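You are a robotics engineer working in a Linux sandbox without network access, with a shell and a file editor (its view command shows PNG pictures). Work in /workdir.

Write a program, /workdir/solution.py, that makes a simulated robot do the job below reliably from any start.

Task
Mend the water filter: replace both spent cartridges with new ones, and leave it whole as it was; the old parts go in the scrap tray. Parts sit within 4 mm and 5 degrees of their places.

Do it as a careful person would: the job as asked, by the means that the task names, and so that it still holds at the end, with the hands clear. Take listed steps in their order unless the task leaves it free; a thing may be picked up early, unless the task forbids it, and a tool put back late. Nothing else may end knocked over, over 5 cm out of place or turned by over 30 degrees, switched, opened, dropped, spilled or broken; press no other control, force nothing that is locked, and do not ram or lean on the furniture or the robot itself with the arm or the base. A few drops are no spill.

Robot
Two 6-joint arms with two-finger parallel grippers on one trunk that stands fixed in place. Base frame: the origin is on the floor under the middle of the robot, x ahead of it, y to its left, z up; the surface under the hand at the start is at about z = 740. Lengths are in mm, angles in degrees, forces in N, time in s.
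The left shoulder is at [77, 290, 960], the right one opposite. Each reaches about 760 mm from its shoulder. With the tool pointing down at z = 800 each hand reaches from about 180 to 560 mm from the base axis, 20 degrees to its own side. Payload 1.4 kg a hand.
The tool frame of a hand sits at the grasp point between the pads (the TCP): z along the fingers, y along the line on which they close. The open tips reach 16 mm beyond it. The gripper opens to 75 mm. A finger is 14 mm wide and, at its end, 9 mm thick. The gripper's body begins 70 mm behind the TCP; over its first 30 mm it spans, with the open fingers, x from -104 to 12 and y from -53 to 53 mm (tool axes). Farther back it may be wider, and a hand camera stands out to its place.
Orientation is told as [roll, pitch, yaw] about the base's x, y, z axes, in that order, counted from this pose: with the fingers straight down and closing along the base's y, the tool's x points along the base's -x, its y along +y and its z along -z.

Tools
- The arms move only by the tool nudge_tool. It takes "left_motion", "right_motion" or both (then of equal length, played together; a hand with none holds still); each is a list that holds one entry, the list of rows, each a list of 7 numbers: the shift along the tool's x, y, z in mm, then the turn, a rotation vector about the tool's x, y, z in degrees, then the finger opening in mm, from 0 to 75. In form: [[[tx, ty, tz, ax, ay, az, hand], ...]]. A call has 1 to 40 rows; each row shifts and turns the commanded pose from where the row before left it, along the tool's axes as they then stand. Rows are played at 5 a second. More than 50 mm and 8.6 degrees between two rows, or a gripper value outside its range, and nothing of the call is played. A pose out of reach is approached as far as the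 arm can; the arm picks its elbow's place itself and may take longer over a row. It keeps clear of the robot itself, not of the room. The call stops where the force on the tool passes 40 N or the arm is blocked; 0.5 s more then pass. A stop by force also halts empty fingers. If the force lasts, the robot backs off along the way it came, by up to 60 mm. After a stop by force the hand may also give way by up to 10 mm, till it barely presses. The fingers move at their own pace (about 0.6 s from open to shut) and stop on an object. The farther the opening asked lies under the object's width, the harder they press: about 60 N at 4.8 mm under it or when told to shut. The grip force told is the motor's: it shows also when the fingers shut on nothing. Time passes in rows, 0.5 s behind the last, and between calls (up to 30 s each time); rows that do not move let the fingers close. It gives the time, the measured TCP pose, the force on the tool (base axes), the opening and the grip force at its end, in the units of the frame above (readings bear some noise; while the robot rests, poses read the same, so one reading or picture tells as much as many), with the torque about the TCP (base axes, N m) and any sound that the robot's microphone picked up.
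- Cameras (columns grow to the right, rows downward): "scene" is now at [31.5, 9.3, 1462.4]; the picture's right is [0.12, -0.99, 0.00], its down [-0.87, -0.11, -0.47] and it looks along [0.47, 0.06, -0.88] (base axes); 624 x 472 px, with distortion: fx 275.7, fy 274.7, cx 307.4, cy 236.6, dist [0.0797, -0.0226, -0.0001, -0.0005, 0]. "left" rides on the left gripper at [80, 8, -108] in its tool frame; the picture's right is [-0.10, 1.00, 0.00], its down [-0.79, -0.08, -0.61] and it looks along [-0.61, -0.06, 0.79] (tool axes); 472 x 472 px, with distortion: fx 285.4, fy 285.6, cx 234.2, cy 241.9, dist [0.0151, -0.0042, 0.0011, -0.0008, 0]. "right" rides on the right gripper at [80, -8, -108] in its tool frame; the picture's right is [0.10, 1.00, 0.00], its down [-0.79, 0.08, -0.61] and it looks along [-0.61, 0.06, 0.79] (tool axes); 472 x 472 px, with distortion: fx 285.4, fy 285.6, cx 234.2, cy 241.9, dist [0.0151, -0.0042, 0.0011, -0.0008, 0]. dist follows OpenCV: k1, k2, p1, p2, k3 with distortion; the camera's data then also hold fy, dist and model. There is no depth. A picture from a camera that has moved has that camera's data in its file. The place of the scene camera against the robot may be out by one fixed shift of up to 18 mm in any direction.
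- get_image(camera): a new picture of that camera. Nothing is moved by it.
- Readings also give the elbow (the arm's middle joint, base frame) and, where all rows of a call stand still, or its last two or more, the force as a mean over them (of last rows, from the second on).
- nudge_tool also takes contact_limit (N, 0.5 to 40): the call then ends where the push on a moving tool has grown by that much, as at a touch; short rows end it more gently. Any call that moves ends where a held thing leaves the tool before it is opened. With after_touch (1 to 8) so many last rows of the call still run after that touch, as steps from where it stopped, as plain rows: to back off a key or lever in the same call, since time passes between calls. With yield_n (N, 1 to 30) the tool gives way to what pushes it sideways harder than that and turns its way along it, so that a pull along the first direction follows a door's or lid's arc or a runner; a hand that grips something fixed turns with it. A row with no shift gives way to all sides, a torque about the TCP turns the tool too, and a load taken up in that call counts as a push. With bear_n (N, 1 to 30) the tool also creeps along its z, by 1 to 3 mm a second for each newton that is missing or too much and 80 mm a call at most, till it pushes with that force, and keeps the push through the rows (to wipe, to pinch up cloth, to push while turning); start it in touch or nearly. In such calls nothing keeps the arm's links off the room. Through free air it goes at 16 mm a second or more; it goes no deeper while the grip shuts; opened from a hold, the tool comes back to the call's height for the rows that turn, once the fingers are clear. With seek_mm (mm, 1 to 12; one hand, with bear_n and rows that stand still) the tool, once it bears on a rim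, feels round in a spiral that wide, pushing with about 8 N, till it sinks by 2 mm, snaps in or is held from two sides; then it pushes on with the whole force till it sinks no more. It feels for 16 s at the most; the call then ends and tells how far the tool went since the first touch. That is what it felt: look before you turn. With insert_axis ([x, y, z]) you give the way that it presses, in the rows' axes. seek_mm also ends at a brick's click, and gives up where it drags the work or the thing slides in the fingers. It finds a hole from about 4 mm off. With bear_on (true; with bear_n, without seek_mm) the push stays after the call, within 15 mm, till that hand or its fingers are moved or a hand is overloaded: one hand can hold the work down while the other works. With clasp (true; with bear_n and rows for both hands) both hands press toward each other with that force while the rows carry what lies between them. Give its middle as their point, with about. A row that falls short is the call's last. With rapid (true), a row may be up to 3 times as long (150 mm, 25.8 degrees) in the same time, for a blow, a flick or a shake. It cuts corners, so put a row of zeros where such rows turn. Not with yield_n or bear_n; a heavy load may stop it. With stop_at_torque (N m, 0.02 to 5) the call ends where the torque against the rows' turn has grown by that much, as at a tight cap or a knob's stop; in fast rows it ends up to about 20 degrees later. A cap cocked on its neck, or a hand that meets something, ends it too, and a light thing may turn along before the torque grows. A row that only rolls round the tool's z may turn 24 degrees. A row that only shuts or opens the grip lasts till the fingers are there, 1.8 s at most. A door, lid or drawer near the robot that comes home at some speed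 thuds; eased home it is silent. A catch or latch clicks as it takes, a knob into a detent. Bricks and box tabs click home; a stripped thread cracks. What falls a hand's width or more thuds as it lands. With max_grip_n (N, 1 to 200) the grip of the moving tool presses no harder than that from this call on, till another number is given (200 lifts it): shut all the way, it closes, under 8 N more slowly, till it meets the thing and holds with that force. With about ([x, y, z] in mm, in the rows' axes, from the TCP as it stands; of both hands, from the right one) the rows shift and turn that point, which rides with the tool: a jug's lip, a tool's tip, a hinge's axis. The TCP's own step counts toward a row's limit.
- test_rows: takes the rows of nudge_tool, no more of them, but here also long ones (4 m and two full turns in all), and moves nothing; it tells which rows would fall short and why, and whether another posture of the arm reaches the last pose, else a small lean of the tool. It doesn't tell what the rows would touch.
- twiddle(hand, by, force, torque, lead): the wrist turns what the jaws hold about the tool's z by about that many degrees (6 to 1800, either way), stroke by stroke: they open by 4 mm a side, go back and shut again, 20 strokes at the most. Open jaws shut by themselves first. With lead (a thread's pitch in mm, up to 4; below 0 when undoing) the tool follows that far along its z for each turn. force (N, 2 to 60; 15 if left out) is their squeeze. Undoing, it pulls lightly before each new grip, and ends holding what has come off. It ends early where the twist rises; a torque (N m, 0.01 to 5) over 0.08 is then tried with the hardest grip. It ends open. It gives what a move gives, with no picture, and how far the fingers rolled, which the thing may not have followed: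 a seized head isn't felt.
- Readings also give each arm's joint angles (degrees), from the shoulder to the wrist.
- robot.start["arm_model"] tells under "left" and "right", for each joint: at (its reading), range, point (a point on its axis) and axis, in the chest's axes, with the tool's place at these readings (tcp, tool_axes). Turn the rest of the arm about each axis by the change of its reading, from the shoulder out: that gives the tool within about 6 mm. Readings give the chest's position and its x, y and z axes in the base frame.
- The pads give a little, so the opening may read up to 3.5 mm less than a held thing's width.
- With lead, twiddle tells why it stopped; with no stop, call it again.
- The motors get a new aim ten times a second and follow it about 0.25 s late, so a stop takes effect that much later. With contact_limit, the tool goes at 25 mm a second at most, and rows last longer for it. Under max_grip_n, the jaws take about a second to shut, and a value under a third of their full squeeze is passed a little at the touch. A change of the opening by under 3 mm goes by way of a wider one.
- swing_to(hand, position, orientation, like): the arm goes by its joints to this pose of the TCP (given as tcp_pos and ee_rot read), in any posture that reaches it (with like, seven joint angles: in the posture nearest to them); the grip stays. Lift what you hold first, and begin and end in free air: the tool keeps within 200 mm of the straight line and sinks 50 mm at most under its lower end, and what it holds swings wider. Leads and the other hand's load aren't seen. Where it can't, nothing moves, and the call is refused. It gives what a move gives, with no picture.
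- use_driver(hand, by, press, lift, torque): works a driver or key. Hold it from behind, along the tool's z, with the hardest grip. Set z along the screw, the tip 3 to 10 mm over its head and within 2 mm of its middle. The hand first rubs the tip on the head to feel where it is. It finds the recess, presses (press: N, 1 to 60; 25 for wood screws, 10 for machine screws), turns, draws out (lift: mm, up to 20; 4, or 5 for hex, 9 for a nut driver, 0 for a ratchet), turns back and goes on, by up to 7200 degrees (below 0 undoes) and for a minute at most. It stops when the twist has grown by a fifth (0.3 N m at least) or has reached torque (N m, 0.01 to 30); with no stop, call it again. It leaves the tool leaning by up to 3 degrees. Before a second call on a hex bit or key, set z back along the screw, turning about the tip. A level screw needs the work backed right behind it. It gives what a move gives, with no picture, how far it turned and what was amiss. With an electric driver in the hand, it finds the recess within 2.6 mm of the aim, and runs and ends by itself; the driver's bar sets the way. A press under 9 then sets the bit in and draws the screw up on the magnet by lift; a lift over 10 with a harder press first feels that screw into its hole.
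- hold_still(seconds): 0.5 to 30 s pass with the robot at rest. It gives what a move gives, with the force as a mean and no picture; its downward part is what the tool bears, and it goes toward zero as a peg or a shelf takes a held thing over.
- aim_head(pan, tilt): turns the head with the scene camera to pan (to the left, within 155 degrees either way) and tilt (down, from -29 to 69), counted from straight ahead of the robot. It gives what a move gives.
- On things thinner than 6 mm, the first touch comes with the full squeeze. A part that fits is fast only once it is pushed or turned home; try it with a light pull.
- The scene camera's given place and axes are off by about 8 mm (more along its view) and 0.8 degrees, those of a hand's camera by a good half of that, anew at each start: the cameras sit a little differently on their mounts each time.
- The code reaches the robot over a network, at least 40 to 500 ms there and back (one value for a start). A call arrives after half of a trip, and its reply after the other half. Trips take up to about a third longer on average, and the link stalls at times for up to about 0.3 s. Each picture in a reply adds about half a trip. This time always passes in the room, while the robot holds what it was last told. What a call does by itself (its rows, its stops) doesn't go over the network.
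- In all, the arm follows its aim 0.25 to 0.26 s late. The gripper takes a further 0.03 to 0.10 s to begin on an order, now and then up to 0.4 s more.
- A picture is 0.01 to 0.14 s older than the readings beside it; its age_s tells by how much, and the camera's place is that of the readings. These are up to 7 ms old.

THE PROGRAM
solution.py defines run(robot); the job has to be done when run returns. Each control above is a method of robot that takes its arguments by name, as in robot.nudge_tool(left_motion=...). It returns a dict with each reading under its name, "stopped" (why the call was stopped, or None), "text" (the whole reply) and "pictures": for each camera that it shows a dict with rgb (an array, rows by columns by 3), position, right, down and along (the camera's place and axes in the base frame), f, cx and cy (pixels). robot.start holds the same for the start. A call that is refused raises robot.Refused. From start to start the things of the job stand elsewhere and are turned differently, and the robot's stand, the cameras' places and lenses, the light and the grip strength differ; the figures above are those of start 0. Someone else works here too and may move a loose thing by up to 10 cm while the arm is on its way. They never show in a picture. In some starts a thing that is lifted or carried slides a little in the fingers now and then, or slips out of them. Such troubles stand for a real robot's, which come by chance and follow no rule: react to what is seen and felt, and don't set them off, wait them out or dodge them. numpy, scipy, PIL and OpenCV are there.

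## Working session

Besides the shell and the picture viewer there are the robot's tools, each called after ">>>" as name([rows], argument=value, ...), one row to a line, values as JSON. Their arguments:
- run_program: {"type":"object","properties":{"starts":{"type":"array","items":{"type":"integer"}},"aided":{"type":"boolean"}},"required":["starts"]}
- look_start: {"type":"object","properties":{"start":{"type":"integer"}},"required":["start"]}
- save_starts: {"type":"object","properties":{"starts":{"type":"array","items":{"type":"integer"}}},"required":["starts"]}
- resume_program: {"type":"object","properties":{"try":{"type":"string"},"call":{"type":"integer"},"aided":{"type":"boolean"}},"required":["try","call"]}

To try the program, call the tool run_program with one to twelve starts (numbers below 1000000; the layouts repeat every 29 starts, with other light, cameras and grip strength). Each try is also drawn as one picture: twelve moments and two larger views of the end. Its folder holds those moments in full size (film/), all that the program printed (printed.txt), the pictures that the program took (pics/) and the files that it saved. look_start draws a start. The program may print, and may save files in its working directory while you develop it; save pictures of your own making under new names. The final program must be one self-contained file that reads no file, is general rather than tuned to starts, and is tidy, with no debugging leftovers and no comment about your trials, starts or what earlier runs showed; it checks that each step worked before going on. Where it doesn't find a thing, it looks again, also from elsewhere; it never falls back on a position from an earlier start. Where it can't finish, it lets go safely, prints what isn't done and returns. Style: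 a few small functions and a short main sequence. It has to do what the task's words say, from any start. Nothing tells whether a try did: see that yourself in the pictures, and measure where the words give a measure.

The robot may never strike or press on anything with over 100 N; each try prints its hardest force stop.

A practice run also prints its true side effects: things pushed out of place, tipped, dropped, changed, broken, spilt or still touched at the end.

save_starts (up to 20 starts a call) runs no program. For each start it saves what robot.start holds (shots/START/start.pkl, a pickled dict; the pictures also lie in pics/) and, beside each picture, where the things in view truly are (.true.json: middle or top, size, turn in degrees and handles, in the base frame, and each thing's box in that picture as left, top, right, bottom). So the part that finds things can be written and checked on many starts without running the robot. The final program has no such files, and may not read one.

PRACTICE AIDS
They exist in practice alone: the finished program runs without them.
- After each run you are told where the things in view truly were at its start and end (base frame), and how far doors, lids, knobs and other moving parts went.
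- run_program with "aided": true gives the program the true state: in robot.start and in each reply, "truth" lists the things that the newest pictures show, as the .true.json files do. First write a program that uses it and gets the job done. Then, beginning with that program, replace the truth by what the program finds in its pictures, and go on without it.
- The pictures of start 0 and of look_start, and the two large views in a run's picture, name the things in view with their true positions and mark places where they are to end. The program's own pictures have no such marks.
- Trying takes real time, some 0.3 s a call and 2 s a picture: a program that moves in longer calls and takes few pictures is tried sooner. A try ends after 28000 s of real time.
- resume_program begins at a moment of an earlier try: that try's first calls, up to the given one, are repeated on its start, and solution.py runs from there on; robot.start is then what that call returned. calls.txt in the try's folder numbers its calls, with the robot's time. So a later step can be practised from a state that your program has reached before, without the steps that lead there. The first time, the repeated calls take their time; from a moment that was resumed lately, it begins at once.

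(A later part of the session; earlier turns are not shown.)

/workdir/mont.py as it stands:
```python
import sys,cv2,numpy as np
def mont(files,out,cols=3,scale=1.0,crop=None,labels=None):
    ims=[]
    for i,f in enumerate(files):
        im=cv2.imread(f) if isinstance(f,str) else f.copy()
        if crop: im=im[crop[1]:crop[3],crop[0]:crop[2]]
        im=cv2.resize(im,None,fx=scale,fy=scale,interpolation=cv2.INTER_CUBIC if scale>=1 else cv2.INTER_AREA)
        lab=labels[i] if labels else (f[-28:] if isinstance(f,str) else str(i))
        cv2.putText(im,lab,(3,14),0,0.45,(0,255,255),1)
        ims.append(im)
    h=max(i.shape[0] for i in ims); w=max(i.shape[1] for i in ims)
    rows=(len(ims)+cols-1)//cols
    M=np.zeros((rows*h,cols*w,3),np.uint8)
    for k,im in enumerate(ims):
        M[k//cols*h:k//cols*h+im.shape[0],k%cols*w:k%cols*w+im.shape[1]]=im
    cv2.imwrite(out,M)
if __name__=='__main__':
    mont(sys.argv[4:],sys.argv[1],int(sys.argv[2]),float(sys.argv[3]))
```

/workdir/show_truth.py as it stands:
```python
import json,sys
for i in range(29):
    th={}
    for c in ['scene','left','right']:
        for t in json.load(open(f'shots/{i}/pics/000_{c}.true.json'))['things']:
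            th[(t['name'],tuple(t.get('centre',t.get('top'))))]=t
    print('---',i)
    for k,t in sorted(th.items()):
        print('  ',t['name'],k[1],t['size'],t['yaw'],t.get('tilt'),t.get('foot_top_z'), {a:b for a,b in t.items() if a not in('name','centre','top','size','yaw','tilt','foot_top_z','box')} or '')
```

View /workdir/v/a.png

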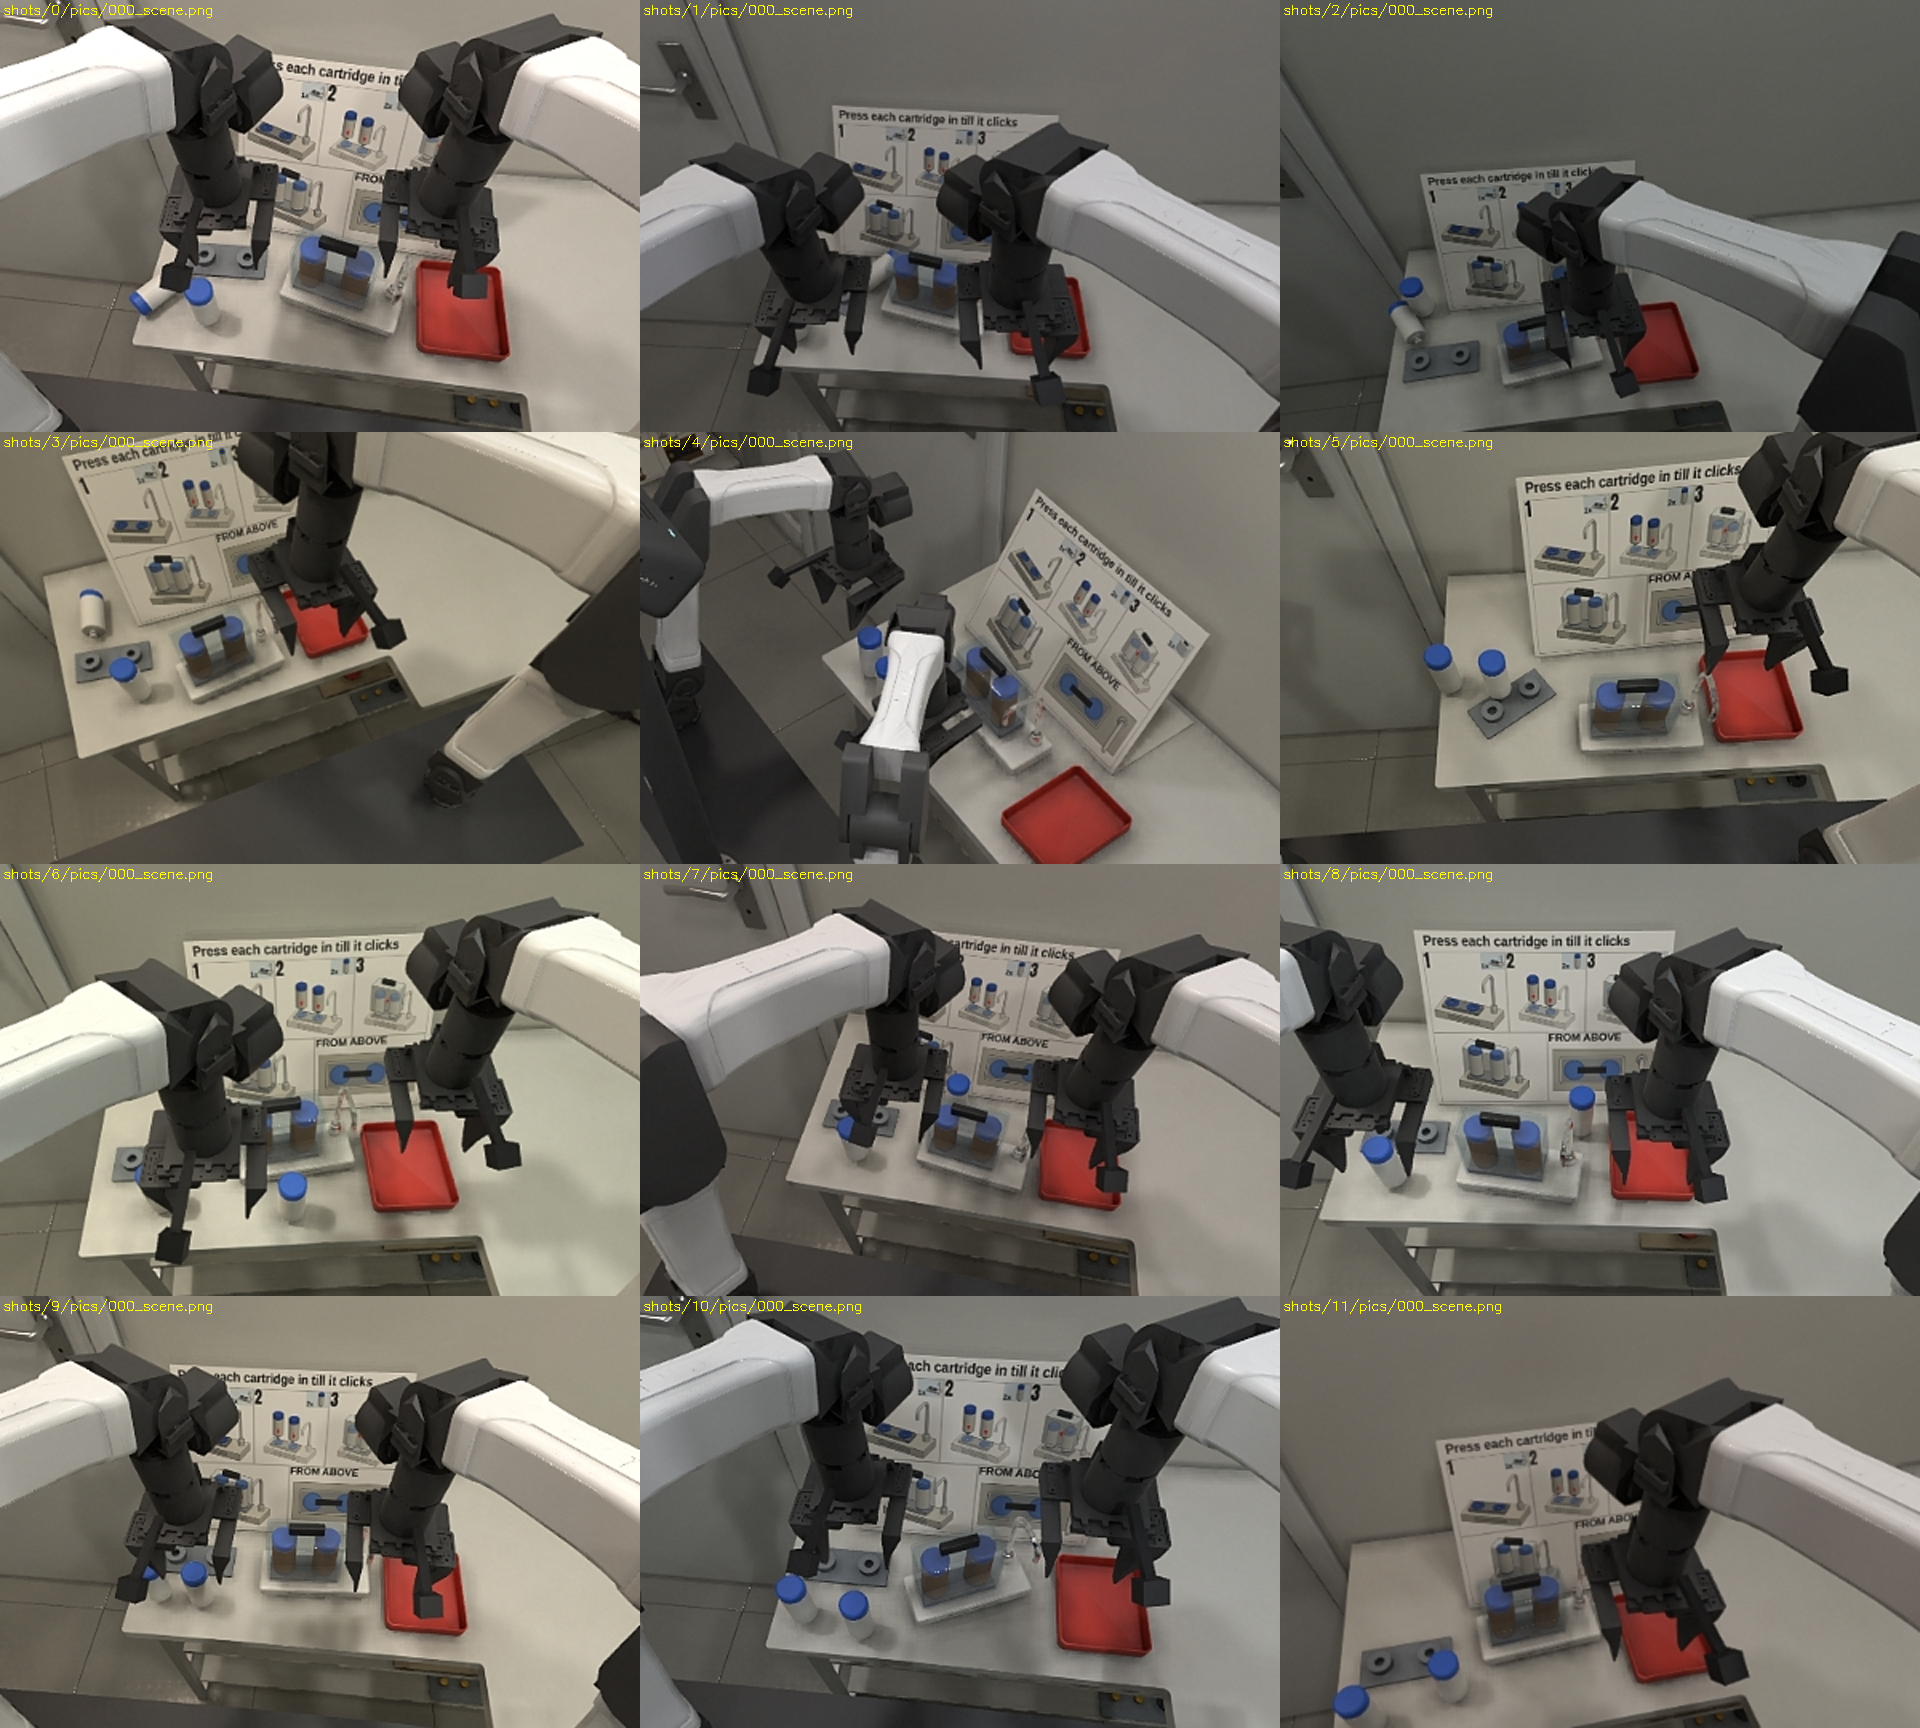

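View /workdir/v/b.png

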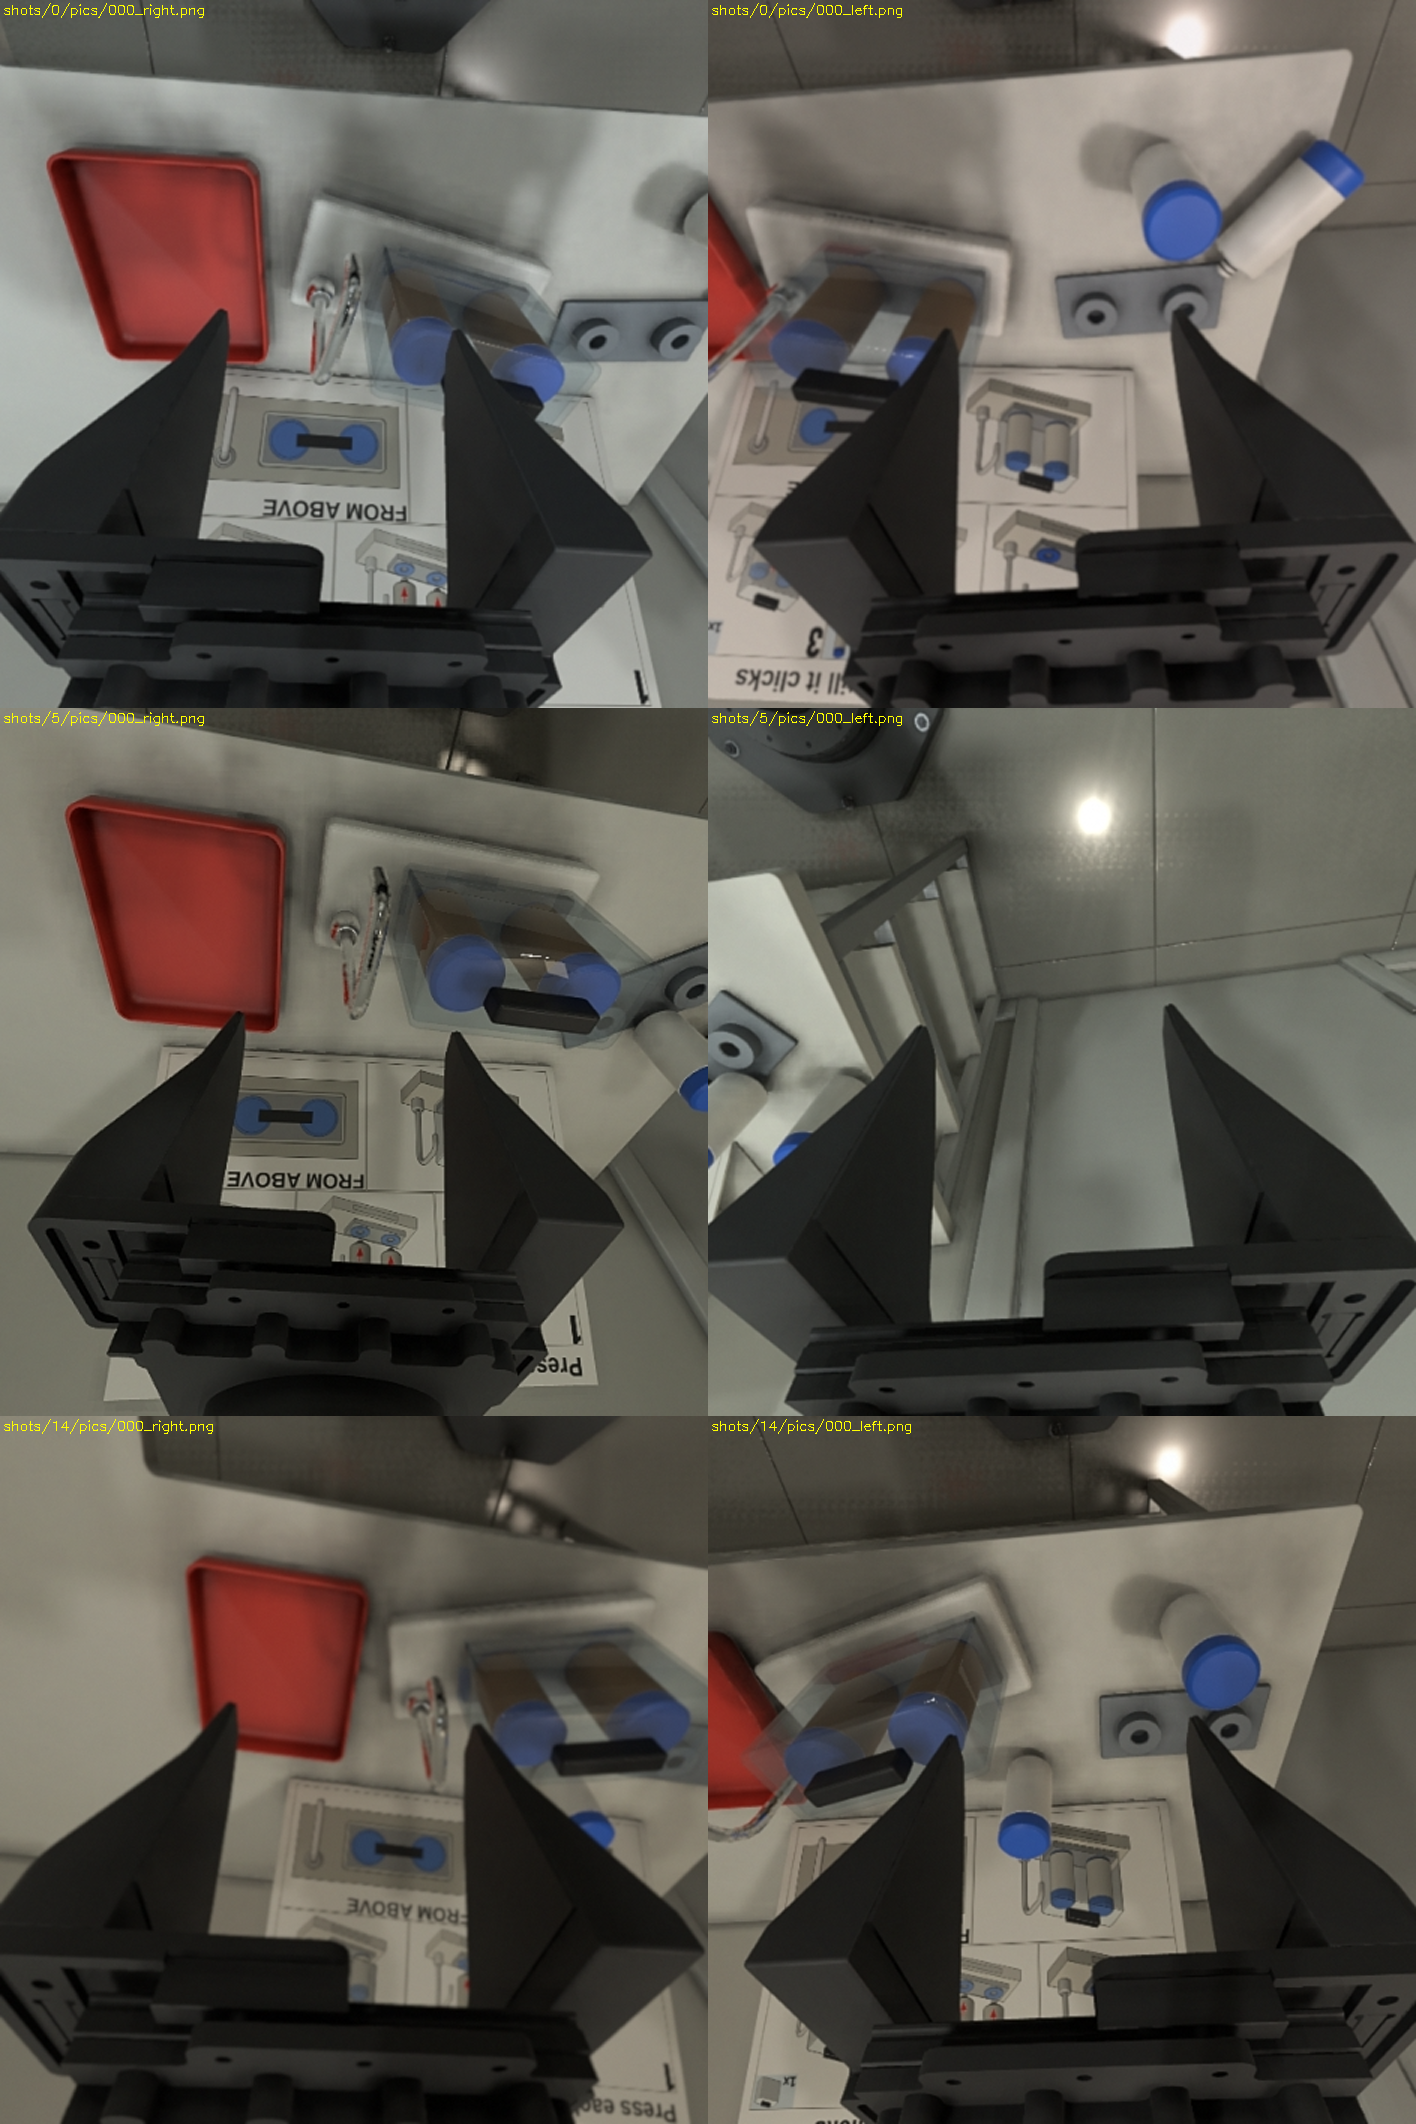

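```bash
cd /workdir; python -c "
from mont import *
mont([f'shots/{i}/pics/000_scene.png' for i in range(12,29)],'v/a.png',4,1.25,(130,60,530,350))
import pickle,numpy as np
for i in range(29):
    s=pickle.load(open(f'shots/{i}/start.pkl','rb'))
    p=s['pictures']['scene']
    print(i,s['left_tcp_pos'],s['left_ee_rot'],s['right_tcp_pos'],s['right_ee_rot'],s['chest position'],s.get('head pan, tilt'),p['position'],p['f'],p['rgb'].shape,[ (s['pictures'][c]['f'],s['pictures'][c]['rgb'].shape[:2]) for c in ('left','right')])
"
```

```text
0 [303.9, 133.3, 983.1] [-0.8, 0.1, -0.7] [312.1, -113.3, 984.1] [0.9, -0.1, 0.4] [-0.1, -0.1, 960.0] [6.9, 61.8] [  31.5    9.3 1462.4] 275.7 (472, 624, 3) [(285.4, (472, 472)), (285.4, (472, 472))]
1 [288.3, 170.9, 982.5] [0.2, -0.3, -0.3] [264.4, -64.9, 1013.2] [0.1, -0.2, 0.7] [-0.0, 0.1, 960.0] [3.4, 55.9] [  41.     5.1 1470.9] 263.7 (472, 624, 3) [(285.4, (472, 472)), (285.4, (472, 472))]
2 [253.4, 478.5, 1007.5] [0.4, 0.2, 0.6] [261.9, -76.4, 983.1] [0.2, -0.4, 0.7] [-0.0, -0.1, 960.0] [-7.5, 54.6] [  42.3  -11.7 1472.9] 233.7 (472, 624, 3) [(285.4, (472, 472)), (285.4, (472, 472))]
3 [274.7, 450.5, 980.2] [0.3, 0.6, 0.4] [283.0, -174.8, 1020.1] [0.5, 0.2, 0.5] [-0.1, -0.0, 960.0] [-22.1, 66.3] [  19.4  -26.5 1456.5] 240.4 (472, 624, 3) [(285.4, (472, 472)), (285.4, (472, 472))]
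4 [342.1, 240.6, 983.4] [-0.8, -0.3, -0.2] [258.4, -80.0, 1017.5] [0.6, 0.4, 0.6] [-0.0, 0.0, 960.0] None [-179.3 -736.1 2172.7] 623.4 (472, 624, 3) [(285.4, (472, 472)), (285.4, (472, 472))]
5 [291.9, 411.5, 978.6] [0.3, 1.3, 0.4] [314.3, -238.4, 982.2] [0.4, -0.1, 0.3] [-0.0, -0.2, 960.0] [-3.5, 64.3] [  27.8   -4.6 1459.1] 283.6 (472, 624, 3) [(285.4, (472, 472)), (285.4, (472, 472))]
6 [262.7, 68.8, 985.0] [-0.9, 0.0, -0.6] [338.9, -202.1, 983.0] [0.8, -0.1, 0.4] [0.2, 0.0, 960.2] [-3.5, 57.8] [  38.1   -5.2 1468.1] 286.2 (472, 624, 3) [(285.4, (472, 472)), (285.4, (472, 472))]
7 [307.7, 127.0, 984.3] [-0.7, 0.0, -0.2] [315.8, -106.5, 983.3] [0.0, -0.3, 0.6] [-0.1, -0.0, 960.1] [10.0, 60.5] [  33.    13.9 1464.3] 256.2 (472, 624, 3) [(285.4, (472, 472)), (285.4, (472, 472))]
8 [321.6, 231.5, 983.0] [0.5, -0.4, -0.3] [318.0, -102.4, 983.0] [-0.1, -0.5, 0.7] [-0.1, 0.0, 960.2] [1.8, 57.6] [  38.6    2.7 1468.3] 300.3 (472, 624, 3) [(285.4, (472, 472)), (285.4, (472, 472))]
9 [305.6, 139.4, 983.7] [0.4, -0.6, 1.1] [309.8, -124.8, 983.2] [-0.1, -0.3, 0.5] [0.1, 0.0, 960.0] [5.2, 59.3] [  35.6    7.5 1465.8] 266.0 (472, 624, 3) [(285.4, (472, 472)), (285.4, (472, 472))]
10 [304.7, 131.0, 983.3] [-0.7, 0.0, -0.8] [300.5, -141.3, 1006.2] [0.6, 0.1, 0.6] [0.2, -0.3, 959.9] [5.6, 61.5] [  32.2    7.7 1462.8] 289.5 (472, 624, 3) [(285.4, (472, 472)), (285.4, (472, 472))]
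11 [278.5, 443.8, 1025.8] [0.6, 0.0, 0.5] [281.9, -177.3, 1020.4] [0.8, 0.1, 0.3] [-0.0, 0.3, 960.2] [-11.3, 52.1] [  44.7  -18.1 1476.9] 289.8 (472, 624, 3) [(285.4, (472, 472)), (285.4, (472, 472))]
12 [295.4, 153.9, 983.3] [-0.4, -0.2, -0.6] [257.0, -91.5, 1012.9] [0.1, -0.2, 0.8] [-0.0, 0.1, 960.0] [1.5, 56.6] [  40.1    2.2 1469.9] 244.7 (472, 624, 3) [(285.4, (472, 472)), (285.4, (472, 472))]
13 [308.6, 133.4, 983.4] [0.4, -0.8, -0.6] [251.3, -107.1, 1023.1] [0.0, -0.2, 0.5] [-0.1, 0.1, 960.2] [-1.9, 58.3] [  37.5   -2.8 1467.4] 300.8 (472, 624, 3) [(285.4, (472, 472)), (285.4, (472, 472))]
14 [273.2, 7.6, 985.2] [-0.2, -0.6, -0.8] [278.2, -279.1, 1009.8] [0.6, -0.1, 0.2] [-0.0, -0.1, 960.0] [-17.7, 62.6] [  27.   -23.3 1461.3] 262.6 (472, 624, 3) [(285.4, (472, 472)), (285.4, (472, 472))]
15 [271.8, 34.5, 984.7] [-0.2, -0.8, -0.6] [320.9, -229.1, 982.6] [0.6, -0.1, 0.4] [0.0, 0.2, 960.2] [-20.1, 60.8] [  28.8  -27.3 1463.7] 244.1 (472, 624, 3) [(285.4, (472, 472)), (285.4, (472, 472))]
16 [301.7, 139.3, 983.1] [-0.9, 0.0, -0.5] [307.1, -127.3, 983.7] [0.8, -0.1, 0.8] [0.1, -0.1, 959.9] [-2.7, 57.8] [  38.2   -4.  1468.1] 263.4 (472, 624, 3) [(285.4, (472, 472)), (285.4, (472, 472))]
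17 [284.6, 425.9, 979.3] [0.4, 1.0, 0.4] [293.6, -155.7, 983.0] [0.7, 0.1, 0.6] [-0.2, -0.0, 959.9] None [  20.1    6.6 2131.9] 623.4 (472, 624, 3) [(285.4, (472, 472)), (285.4, (472, 472))]
18 [314.1, 109.9, 984.7] [-0.9, -0.1, -0.4] [308.3, -139.3, 986.0] [-0.1, -1.4, 0.2] [0.1, 0.0, 959.8] [-15.7, 68.8] [  17.8  -18.  1453.7] 227.8 (472, 624, 3) [(285.4, (472, 472)), (285.4, (472, 472))]
19 [292.7, 160.2, 982.7] [-0.5, 0.1, -0.3] [302.0, -138.5, 983.7] [0.6, -0.1, 0.6] [0.2, -0.2, 959.9] [-9.1, 60.1] [  33.8  -12.7 1464.8] 234.8 (472, 624, 3) [(285.4, (472, 472)), (285.4, (472, 472))]
20 [263.3, 75.7, 983.1] [-0.1, -0.3, -0.4] [329.3, -217.8, 983.0] [0.6, -0.2, 0.3] [0.1, -0.0, 960.0] [-11.5, 65.1] [  25.2  -14.5 1458.1] 314.3 (472, 624, 3) [(285.4, (472, 472)), (285.4, (472, 472))]
21 [308.7, 122.5, 984.5] [-0.8, -0.2, -0.7] [255.0, -97.7, 1009.6] [0.1, -0.3, 0.6] [-0.1, -0.1, 960.2] [0.9, 57.4] [3.8800e+01 1.3000e+00 1.4686e+03] 289.4 (472, 624, 3) [(285.4, (472, 472)), (285.4, (472, 472))]
22 [227.7, 502.8, 979.1] [0.4, 0.6, 0.6] [265.3, -69.7, 982.9] [-0.3, -0.8, 0.8] [0.0, -0.1, 959.8] None [ 187.8   95.5 1741.1] 577.4 (472, 624, 3) [(285.4, (472, 472)), (285.4, (472, 472))]
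23 [237.2, 488.5, 979.2] [0.2, 0.6, 0.6] [311.1, -114.1, 983.5] [0.6, 0.0, 0.9] [0.0, -0.1, 960.0] None [  66.7  558.3 1565.7] 540.6 (472, 624, 3) [(285.4, (472, 472)), (285.4, (472, 472))]
24 [262.4, 467.6, 1002.3] [0.3, 0.3, 0.5] [309.6, -123.4, 983.4] [0.2, -0.3, 0.6] [0.0, -0.1, 960.0] None [ 112.1  121.9 1782.3] 604.6 (472, 624, 3) [(285.4, (472, 472)), (285.4, (472, 472))]
25 [302.3, 141.6, 1013.5] [-0.8, -0.1, -0.2] [308.3, -138.1, 985.6] [-0.1, -1.2, 0.2] [0.0, -0.2, 959.9] [3.3, 62.0] [  31.6    4.5 1462.1] 257.8 (472, 624, 3) [(285.4, (472, 472)), (285.4, (472, 472))]
26 [325.7, 286.8, 982.5] [-0.6, -0.4, -0.2] [269.8, -30.0, 1009.6] [0.1, -0.2, 0.9] [-0.1, 0.1, 960.0] [4.5, 60.5] [  33.9    6.2 1464.2] 238.9 (472, 624, 3) [(285.4, (472, 472)), (285.4, (472, 472))]
27 [320.8, 233.2, 982.8] [0.4, -0.4, -0.3] [262.1, -86.6, 1022.3] [0.0, -1.1, 0.3] [-0.0, 0.0, 960.1] [1.2, 64.1] [  28.3    1.6 1459.4] 290.8 (472, 624, 3) [(285.4, (472, 472)), (285.4, (472, 472))]
28 [271.7, 449.4, 982.3] [0.6, 0.3, 0.5] [300.3, -142.6, 983.4] [0.6, 0.0, 0.7] [-0.1, -0.1, 960.0] None [  74.5  -16.  1776.4] 597.8 (472, 624, 3) [(285.4, (472, 472)), (285.4, (472, 472))]
```

View /workdir/v/a.png

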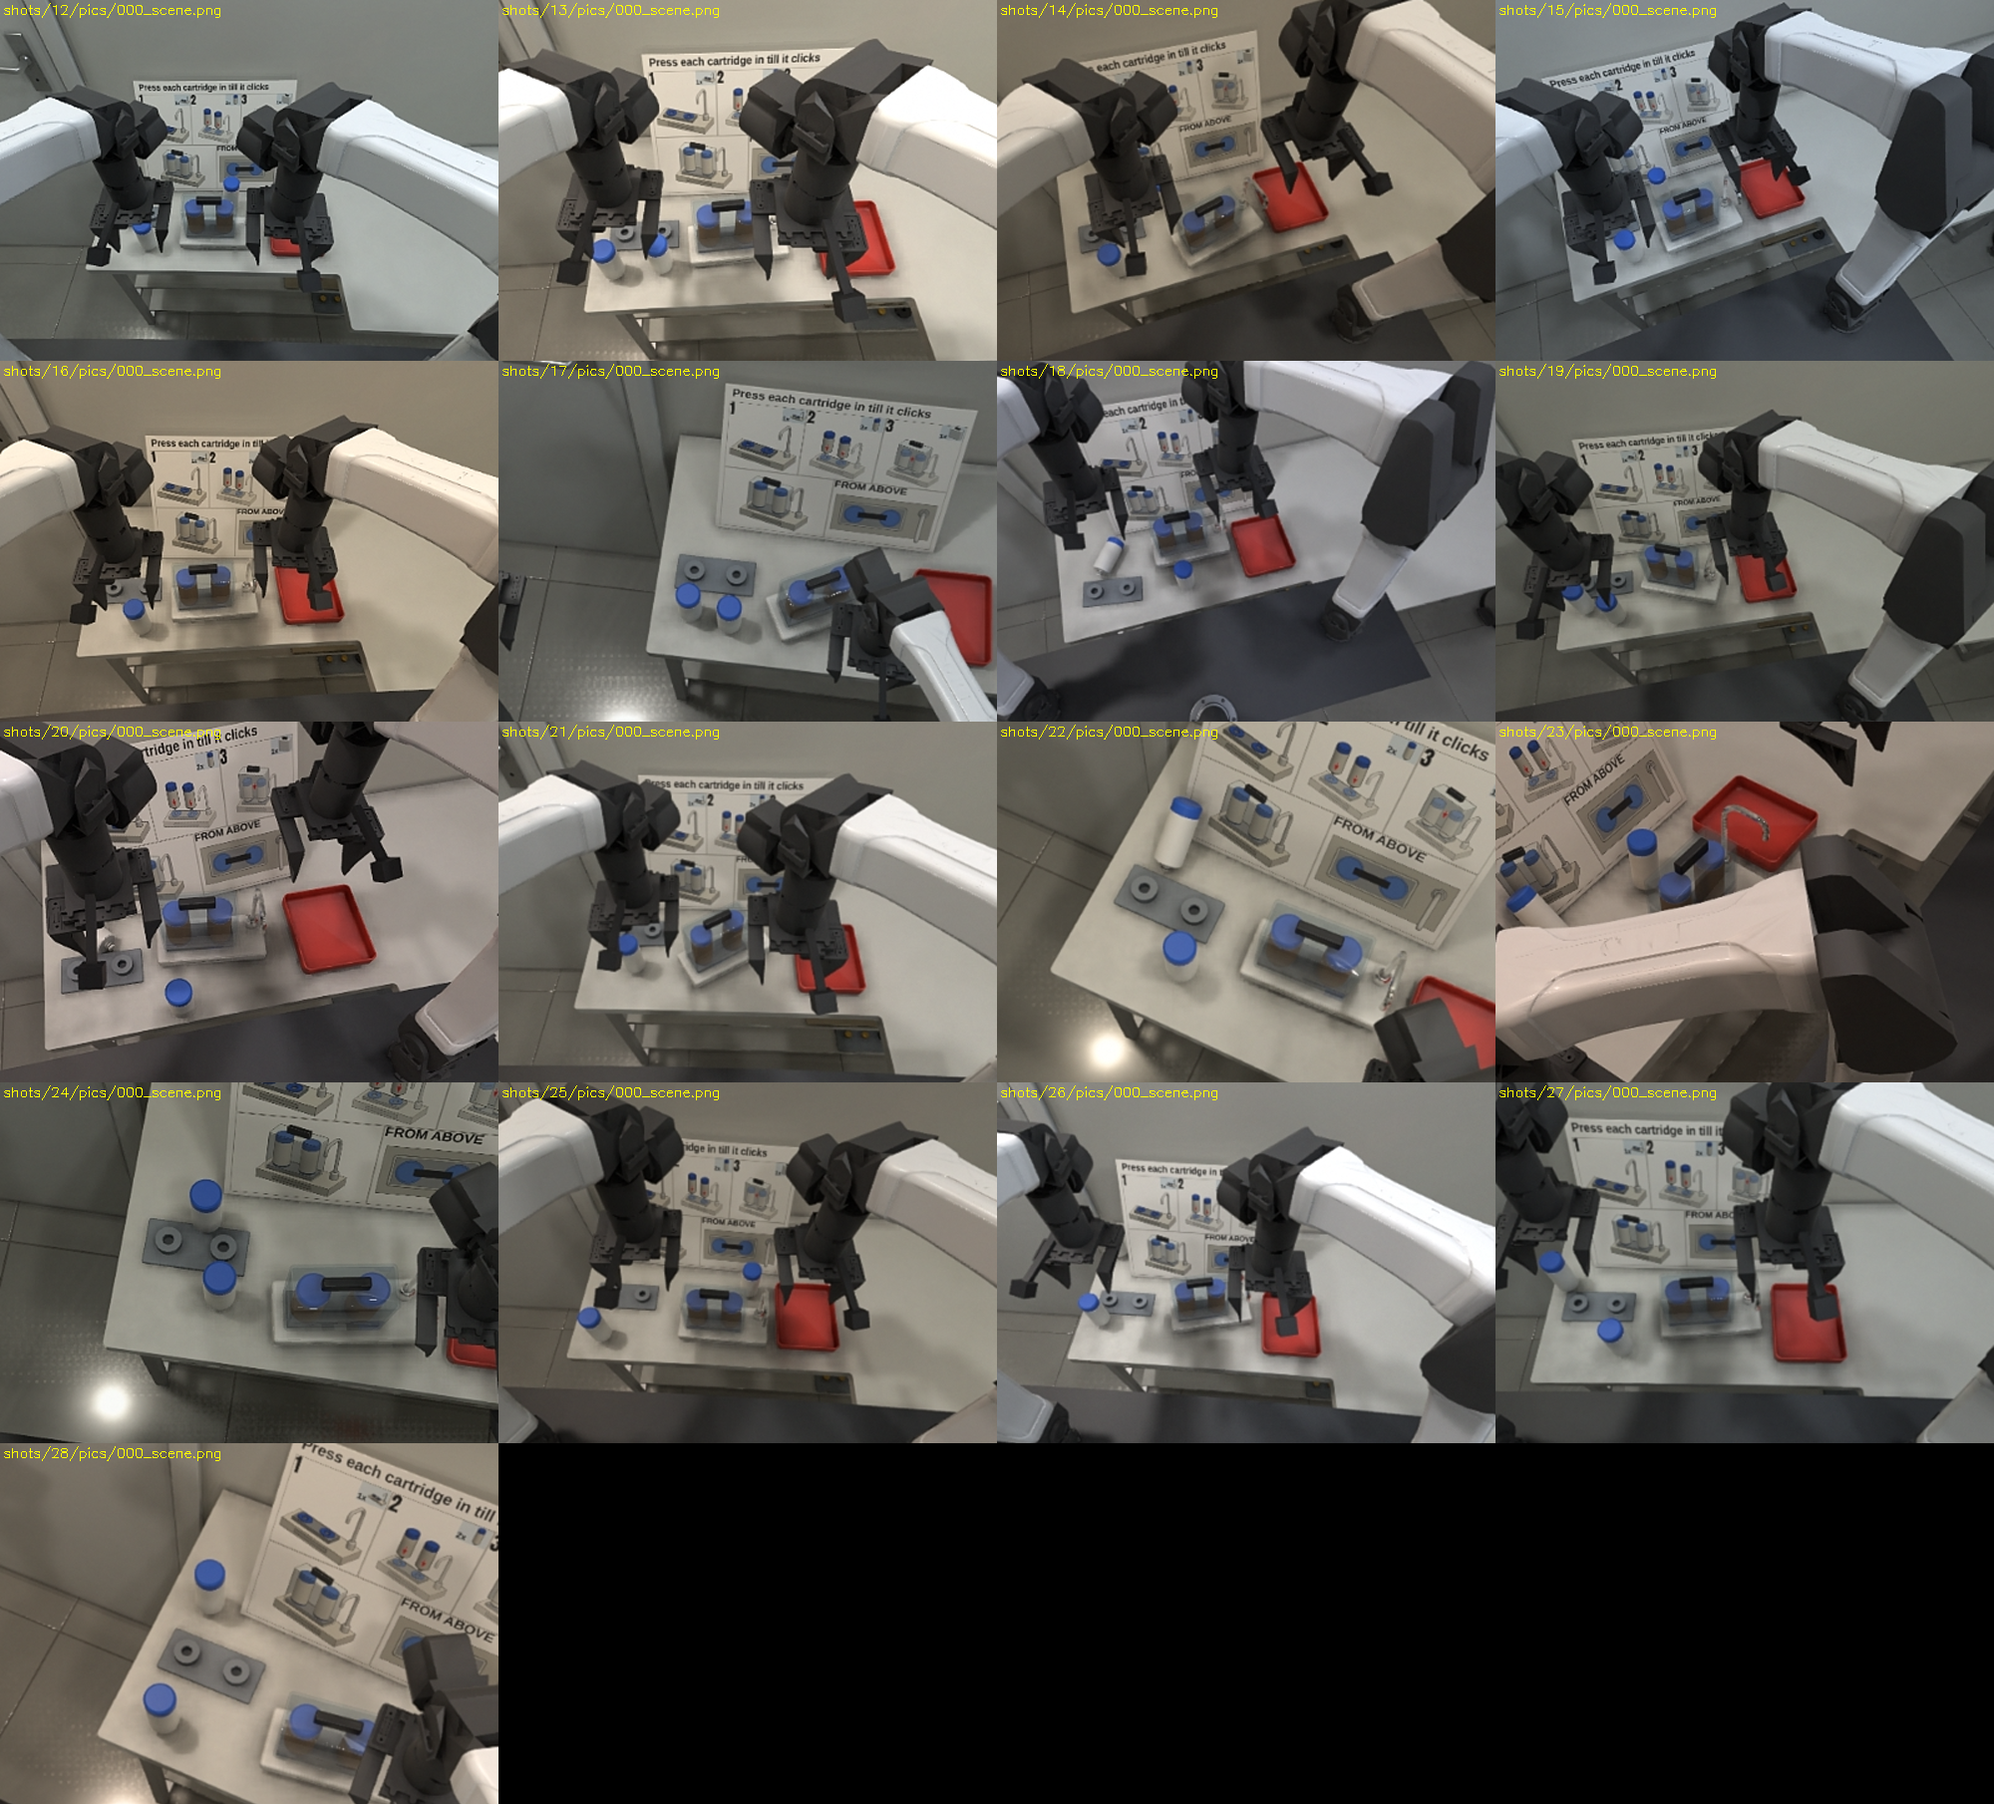

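```bash
cd /workdir
cat > kin.py <<'E'
import numpy as np,pickle
from scipy.spatial.transform import Rotation as Rot
np.set_printoptions(precision=1,suppress=True,linewidth=160)
DOWN=np.diag([-1.,1,-1])
J=[0,1,3,4,5,6]
def rv(v): return Rot.from_rotvec(v,degrees=True).as_matrix()
def vr(R): return Rot.from_matrix(R).as_rotvec(degrees=True)
def T(R=np.eye(3),p=(0,0,0)):
    M=np.eye(4);M[:3,:3]=R;M[:3,3]=p;return M
def read_pose(r,h): return T(Rot.from_euler('xyz',r[h+'_ee_rot'],degrees=True).as_matrix()@DOWN,r[h+'_tcp_pos'])
class Model:
    def __init__(s,start,h):
        m=start['arm_model'][h];c=np.array(start['chest position'])
        s.at=np.array(m['at'])[J];s.rng=np.array(m['range'])[J];s.pt=np.array(m['point'])[J]+c;s.ax=np.array(m['axis'])[J]
        s.ax/=np.linalg.norm(s.ax,axis=1)[:,None]
        s.T0=T(Rot.from_matrix(np.array(m['tool_axes']).T).as_matrix(),np.array(m['tcp'])+c)
    def fk(s,q,full=False):
        M=np.eye(4);P=[];A=[]
        for i in range(6):
            P.append(M[:3,:3]@s.pt[i]+M[:3,3]);A.append(M[:3,:3]@s.ax[i])
            R=rv(s.ax[i]*(q[i]-s.at[i]));M=M@T(R,s.pt[i]-R@s.pt[i])
        M=M@s.T0
        return (M,np.array(P),np.array(A)) if full else M
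    def ik(s,G,q=None):
        q=s.at.copy() if q is None else np.array(q,float)
        for it in range(60):
            M,P,A=s.fk(q,True)
            e=np.r_[G[:3,3]-M[:3,3],np.radians(vr(G[:3,:3]@M[:3,:3].T))*200]
            if np.abs(e).max()<.05:break
            Jm=np.c_[np.cross(A,M[:3,3]-P),A*200].T
            d=np.degrees(Jm.T@np.linalg.solve(Jm@Jm.T+25*np.eye(6),e))
            q=np.clip(q+d*min(1,20/np.abs(d).max()),s.rng[:,0],s.rng[:,1])
        return q,np.abs(e).max()
def grip(p,az,tilt): return T(rv([0,0,az])@rv([0,-tilt,0])@DOWN,p)
if __name__=='__main__':
    st=pickle.load(open('shots/0/start.pkl','rb'))
    m=Model(st,'left')
    M,P,A=m.fk([0,0,90,90,90,0],True);print(M,P,A,sep='\n')
    for z in (762,830,860,900,980,1030):
      for tilt in (-45,-30,-15,0,10,20,30,45,60,90):
        ok=[r for r in range(100,800,10) if m.ik(grip([60+r,300,z],0,tilt),[0,30,90,60,90,0])[1]<1]
        print(z,tilt,(ok[0],ok[-1]) if ok else None,end=' | ')
      print()
E
time python kin.py
```

```text
[[  -1.     0.     0.   281. ]
 [   0.     1.     0.   299.8]
 [  -0.     0.    -1.  1043.7]
 [   0.     0.     0.     1. ]]
[[  59.9  299.9  919.1]
 [  79.9  299.8  960. ]
 [  79.9  299.9 1224. ]
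 [ 324.9  299.9 1284. ]
 [ 364.4  299.9 1210. ]
 [ 324.9  299.8 1174.7]]
[[ 0.  0. -1.]
 [ 0.  1.  0.]
 [ 0.  1.  0.]
 [ 0.  1.  0.]
 [ 1. -0.  0.]
 [-0.  0.  1.]]
762 -45 (100, 280) | 762 -30 (100, 350) | 762 -15 (100, 420) | 762 0 (100, 490) | 762 10 (100, 530) | 762 20 (140, 570) | 762 30 (190, 610) | 762 45 (250, 670) | 762 60 (310, 720) | 762 90 (580, 750) | 
830 -45 (100, 250) | 830 -30 (100, 320) | 830 -15 (100, 400) | 830 0 (100, 480) | 830 10 (100, 520) | 830 20 (100, 560) | 830 30 (100, 610) | 830 45 (210, 670) | 830 60 (290, 720) | 830 90 (540, 770) | 
860 -45 (100, 220) | 860 -30 (100, 300) | 860 -15 (100, 390) | 860 0 (100, 470) | 860 10 (100, 510) | 860 20 (100, 550) | 860 30 (100, 600) | 860 45 (130, 660) | 860 60 (270, 720) | 860 90 (520, 770) | 
900 -45 (100, 180) | 900 -30 (100, 260) | 900 -15 (100, 360) | 900 0 (100, 450) | 900 10 (100, 500) | 900 20 (100, 540) | 900 30 (100, 590) | 900 45 (110, 650) | 900 60 (180, 710) | 900 90 (470, 770) | 
980 -45 None | 980 -30 None | 980 -15 (100, 230) | 980 0 (100, 380) | 980 10 (100, 450) | 980 20 (100, 500) | 980 30 (100, 550) | 980 45 (100, 620) | 980 60 (130, 690) | 980 90 (320, 770) | 
1030 -45 None | 1030 -30 None | 1030 -15 None | 1030 0 (170, 270) | 1030 10 (110, 390) | 1030 20 (100, 470) | 1030 30 (100, 520) | 1030 45 (100, 600) | 1030 60 (100, 670) | 1030 90 (230, 760) | 
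real	2m13.120s
user	2m10.198s
sys	0m0.236s
```

```bash
cd /workdir; cat > solution.py <<'E'
import numpy as np,pickle,os,time,sys
from scipy.spatial.transform import Rotation as Rot
np.set_printoptions(precision=1,suppress=True,linewidth=160)
DOWN=np.diag([-1.,1,-1])
def rv(v): return Rot.from_rotvec(v,degrees=True).as_matrix()
def vr(R): return Rot.from_matrix(R).as_rotvec(degrees=True)
def T(R=np.eye(3),p=(0,0,0)):
    M=np.eye(4);M[:3,:3]=R;M[:3,3]=p;return M
def read_pose(r,h): return T(Rot.from_euler('xyz',r[h+'_ee_rot'],degrees=True).as_matrix()@DOWN,r[h+'_tcp_pos'])
def grip(p,az,tilt): return T(rv([0,0,az])@rv([0,-tilt,0])@DOWN,p)
def rows(A,B,w,step=40,ang=7):
    n=int(max(1,np.ceil(np.linalg.norm(B[:3,3]-A[:3,3])/step),np.ceil(np.linalg.norm(vr(A[:3,:3].T@B[:3,:3]))/ang)))
    v=vr(A[:3,:3].T@B[:3,:3])/n;d=(B[:3,3]-A[:3,3])/n;R=A[:3,:3];out=[]
    for i in range(n):
        out.append([*map(float,R.T@d),*map(float,v),w]);R=R@rv(v)
    return out
def run(robot):
    print(os.getcwd(),os.listdir('.'),os.path.exists('/workdir/kin.py'),os.cpu_count(),[a for a in dir(robot) if a[0]!='_'])
    log=[robot.start];last=robot.start
    print(last.get('truth'))
    cmd={h:read_pose(last,h) for h in('left','right')}
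    def go(h,G,w=75,**k):
        r=robot.nudge_tool(**{h+'_motion':[rows(cmd[h],G,w)]},**k);cmd[h]=G
        M=read_pose(r,h)
        print(h,r['time_s'],'err',M[:3,3]-G[:3,3],vr(M[:3,:3]@G[:3,:3].T),r[h+'_wrist_force'],r['stopped'],list(r['pictures']))
        log.append(r);return r
    r=go('right',grip([250,-400,1000],0,10));print(r['text']);print(r.keys())
    r=robot.hold_still(seconds=1);print(r['text'])
    r=go('right',grip([250,-400,1000],0,10))
    r=go('right',grip([253,-400,1000],0,10))
    r=go('right',grip([256,-400,1000],0,10))
    r=go('right',grip([259,-400,1000],0,10))
    r=go('right',grip([259,-397,1000],0,10))
    r=go('right',grip([259,-394,1000],0,10))
    r=go('right',grip([259,-391,1000],0,10))
    r=go('right',grip([259,-391,1003],0,10))
    r=go('right',grip([259,-391,1006],0,10))
    r=go('right',grip([259,-391,1009],0,10))
    r=robot.get_image(camera='right');print(r['text'],r.keys());log.append(r)
    r=robot.test_rows(left_motion=[[[300,0,-300,0,0,0,75]]]);print(r['text'],r.keys())
    for p,az,t in [([330,60,960],-30,0),([380,60,960],-40,10),([400,0,970],-10,0),([350,0,950],0,20),([330,200,900],-20,10),([380,260,900],-10,10),([420,150,950],0,30),([300,300,1000],0,0)]:
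        go('left',grip(p,az,t))
        log.append(robot.get_image(camera='left'))
    log.append(robot.get_image(camera='scene'))
    pickle.dump(log,open('log.pkl','wb'))
E
```

```text
(no output)
```

>>> run_program(starts=[0], aided=true)

```text
start 0: the program ran to its end; ended at 24 s after 31 calls; force stops 0; side effects: none; picture: runs/003_start0/film.png
truly, at the start (base frame, mm): water filter middle [383.0, -38.0, 828.0], turned -104.0 degrees; filter hood middle [393.0, -18.0, 839.0], turned -104.0 degrees; fresh cartridge middle [320.0, 189.0, 794.0], turned -78.0 degrees; fresh cartridge middle [357.0, 278.0, 762.0], turned 52.0 degrees; spent cartridge middle [401.0, 18.0, 825.0], turned -104.0 degrees; spent cartridge middle [384.0, -54.0, 825.0], turned -104.0 degrees; filter scrap top [385.0, -240.0, 744.0], turned -90.0 degrees; cartridge holder middle [438.0, 179.0, 751.0], turned -87.0 degrees; scrap tray middle [385.0, -240.0, 755.0], turned -90.0 degrees; filter leaflet middle [602.0, -39.0, 873.0], turned -94.0 degrees
truly, at the end (base frame, mm): water filter middle [383.0, -38.0, 828.0], turned -104.0 degrees; filter hood middle [393.0, -18.0, 839.0], turned -104.0 degrees; fresh cartridge middle [320.0, 189.0, 794.0], turned -78.0 degrees; fresh cartridge middle [357.0, 278.0, 762.0], turned 52.0 degrees; spent cartridge middle [401.0, 18.0, 825.0], turned -104.0 degrees; spent cartridge middle [384.0, -54.0, 825.0], turned -104.0 degrees; filter scrap top [385.0, -240.0, 744.0], turned -90.0 degrees; cartridge holder middle [438.0, 179.0, 751.0], turned -87.0 degrees; scrap tray middle [385.0, -240.0, 755.0], turned -90.0 degrees; door lever middle [742.0, 511.0, 1021.0], turned to -0.0 degrees (shut 0.0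, open 40.0)
truly, parts that move: door lever turns from 0 (shut) to 40 (open) degrees: -0 at the start, -0 to -0 on the way, -0 at the end
hest position', 'chest axes', 'head pan, tilt', 'truth', 'pictures'])
time_s: 3.8
left_tcp_pos: [303.8, 133.3, 983.1]
left_ee_rot: [-0.8, 0.1, -0.7]
left_wrist_force: [0.9, 0.2, 0.0]
left_mean force: [-0.21, 0.02, 0.0]
left_torque: [0.0, -0.03, -0.01]
left_width: 75.1
left_finger_force: 0.1
left_joint angles: [29.8, 13.0, 0.0, 89.4, 77.3, 89.2, 29.0]
left_elbow: [128.0, 259.1, 1217.4]
right_tcp_pos: [247.5, -399.5, 997.9]
right_ee_rot: [0.0, -8.6, -0.2]
right_wrist_force: [2.2, -0.3, 1.2]
right_mean force: [2.61, -0.29, 1.05]
right_torque: [-0.03, 0.13, -0.03]
right_width: 75.1
right_finger_force: 0.1
right_joint angles: [-25.8, -11.4, 0.0, 109.8, 73.8, 86.3, -25.3]
right_elbow: [30.7, -283.7, 1219.6]
chest position: [-0.1, -0.1, 960.0]
chest axes: [[1.0, 0.0, 0.0], [0.0, 1.0, 0.0], [0.0, 0.0, 1.0]]
head pan, tilt: [6.9, 61.8]
right 4.5 err [-2.5  0.5 -2.1] [ 0.   1.4 -0.2] [2.1, 0.0, 1.6] None []
right 5.3 err [-5.2  0.7 -2.2] [ 0.   1.4 -0.2] [-1.3, 0.4, -1.4] None []
right 6.1 err [-7.4  0.9 -2.2] [0.  1.4 0. ] [-3.3, 1.7, -2.6] None []
right 6.9 err [-8.   0.  -2.5] [0.  1.4 0. ] [-4.5, 1.1, -2.5] None []
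right 7.7 err [-6.8 -0.6 -2.2] [-0.   1.3  0.2] [-2.7, 0.1, -2.7] None []
right 8.4 err [-5.7 -1.  -2.2] [0.1 1.3 0.1] [-3.0, -0.8, -1.6] None []
right 9.2 err [-4.2 -1.1 -2.1] [0.2 1.3 0.2] [-0.7, -0.9, -0.9] None []
right 10.0 err [-4.2 -1.  -5. ] [0.2 1.2 0.1] [-2.3, -0.6, -3.0] None []
right 10.8 err [-1.5 -1.9 -4.6] [-0.1  0.5  0.2] [-2.5, -0.6, -3.7] None []
right 11.6 err [-1.2 -2.  -4.8] [-0.1  0.4  0.2] [-2.0, -0.1, -3.9] None []
taken dict_keys(['stopped', 'text', 'taken', 'truth', 'pictures'])
left hand would fall short: row 1 (row 1: joint 4 at its end (1 is at the shoulder); short by 350.0 mm and 0.0 degrees; no clear posture reaches the last pose from here) dict_keys(['stopped', 'text', 'left hand would fall short', 'truth', 'pictures'])
left 13.4 err [-1.8  0.   1.4] [-0.8  0.1  2.1] [-5.1, 3.8, -2.1] None []
left 14.7 err [-10.3   3.6  -1.6] [1.  2.2 1.7] [-3.7, 2.3, -2.0] None []
left 16.2 err [-6.4 24.7  0.5] [ -3.2  -4.6 -12.5] [-7.6, 6.9, -4.3] None []
left 17.7 err [-17.   40.9 -16.6] [  0.1   0.5 -13.5] [3.6, -3.4, 2.5] None []
left 19.6 err [37.3 30.4 -9.9] [-1.  -3.9 -8.3] [2.1, -1.5, 3.6] None []
left 20.7 err [50.9 20.  -9.7] [ -1.   -5.4 -11.2] [-4.6, 0.6, -0.5] None []
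left 22.2 err [ 19.2  15.8 -11.8] [ -1.8  -1.6 -14.4] [5.7, -1.8, 1.6] None []
left 23.9 err [ 60.3  36.7 -19.9] [-1.2 -6.8 -9.6] [-5.1, -0.8, -3.0] None []
```

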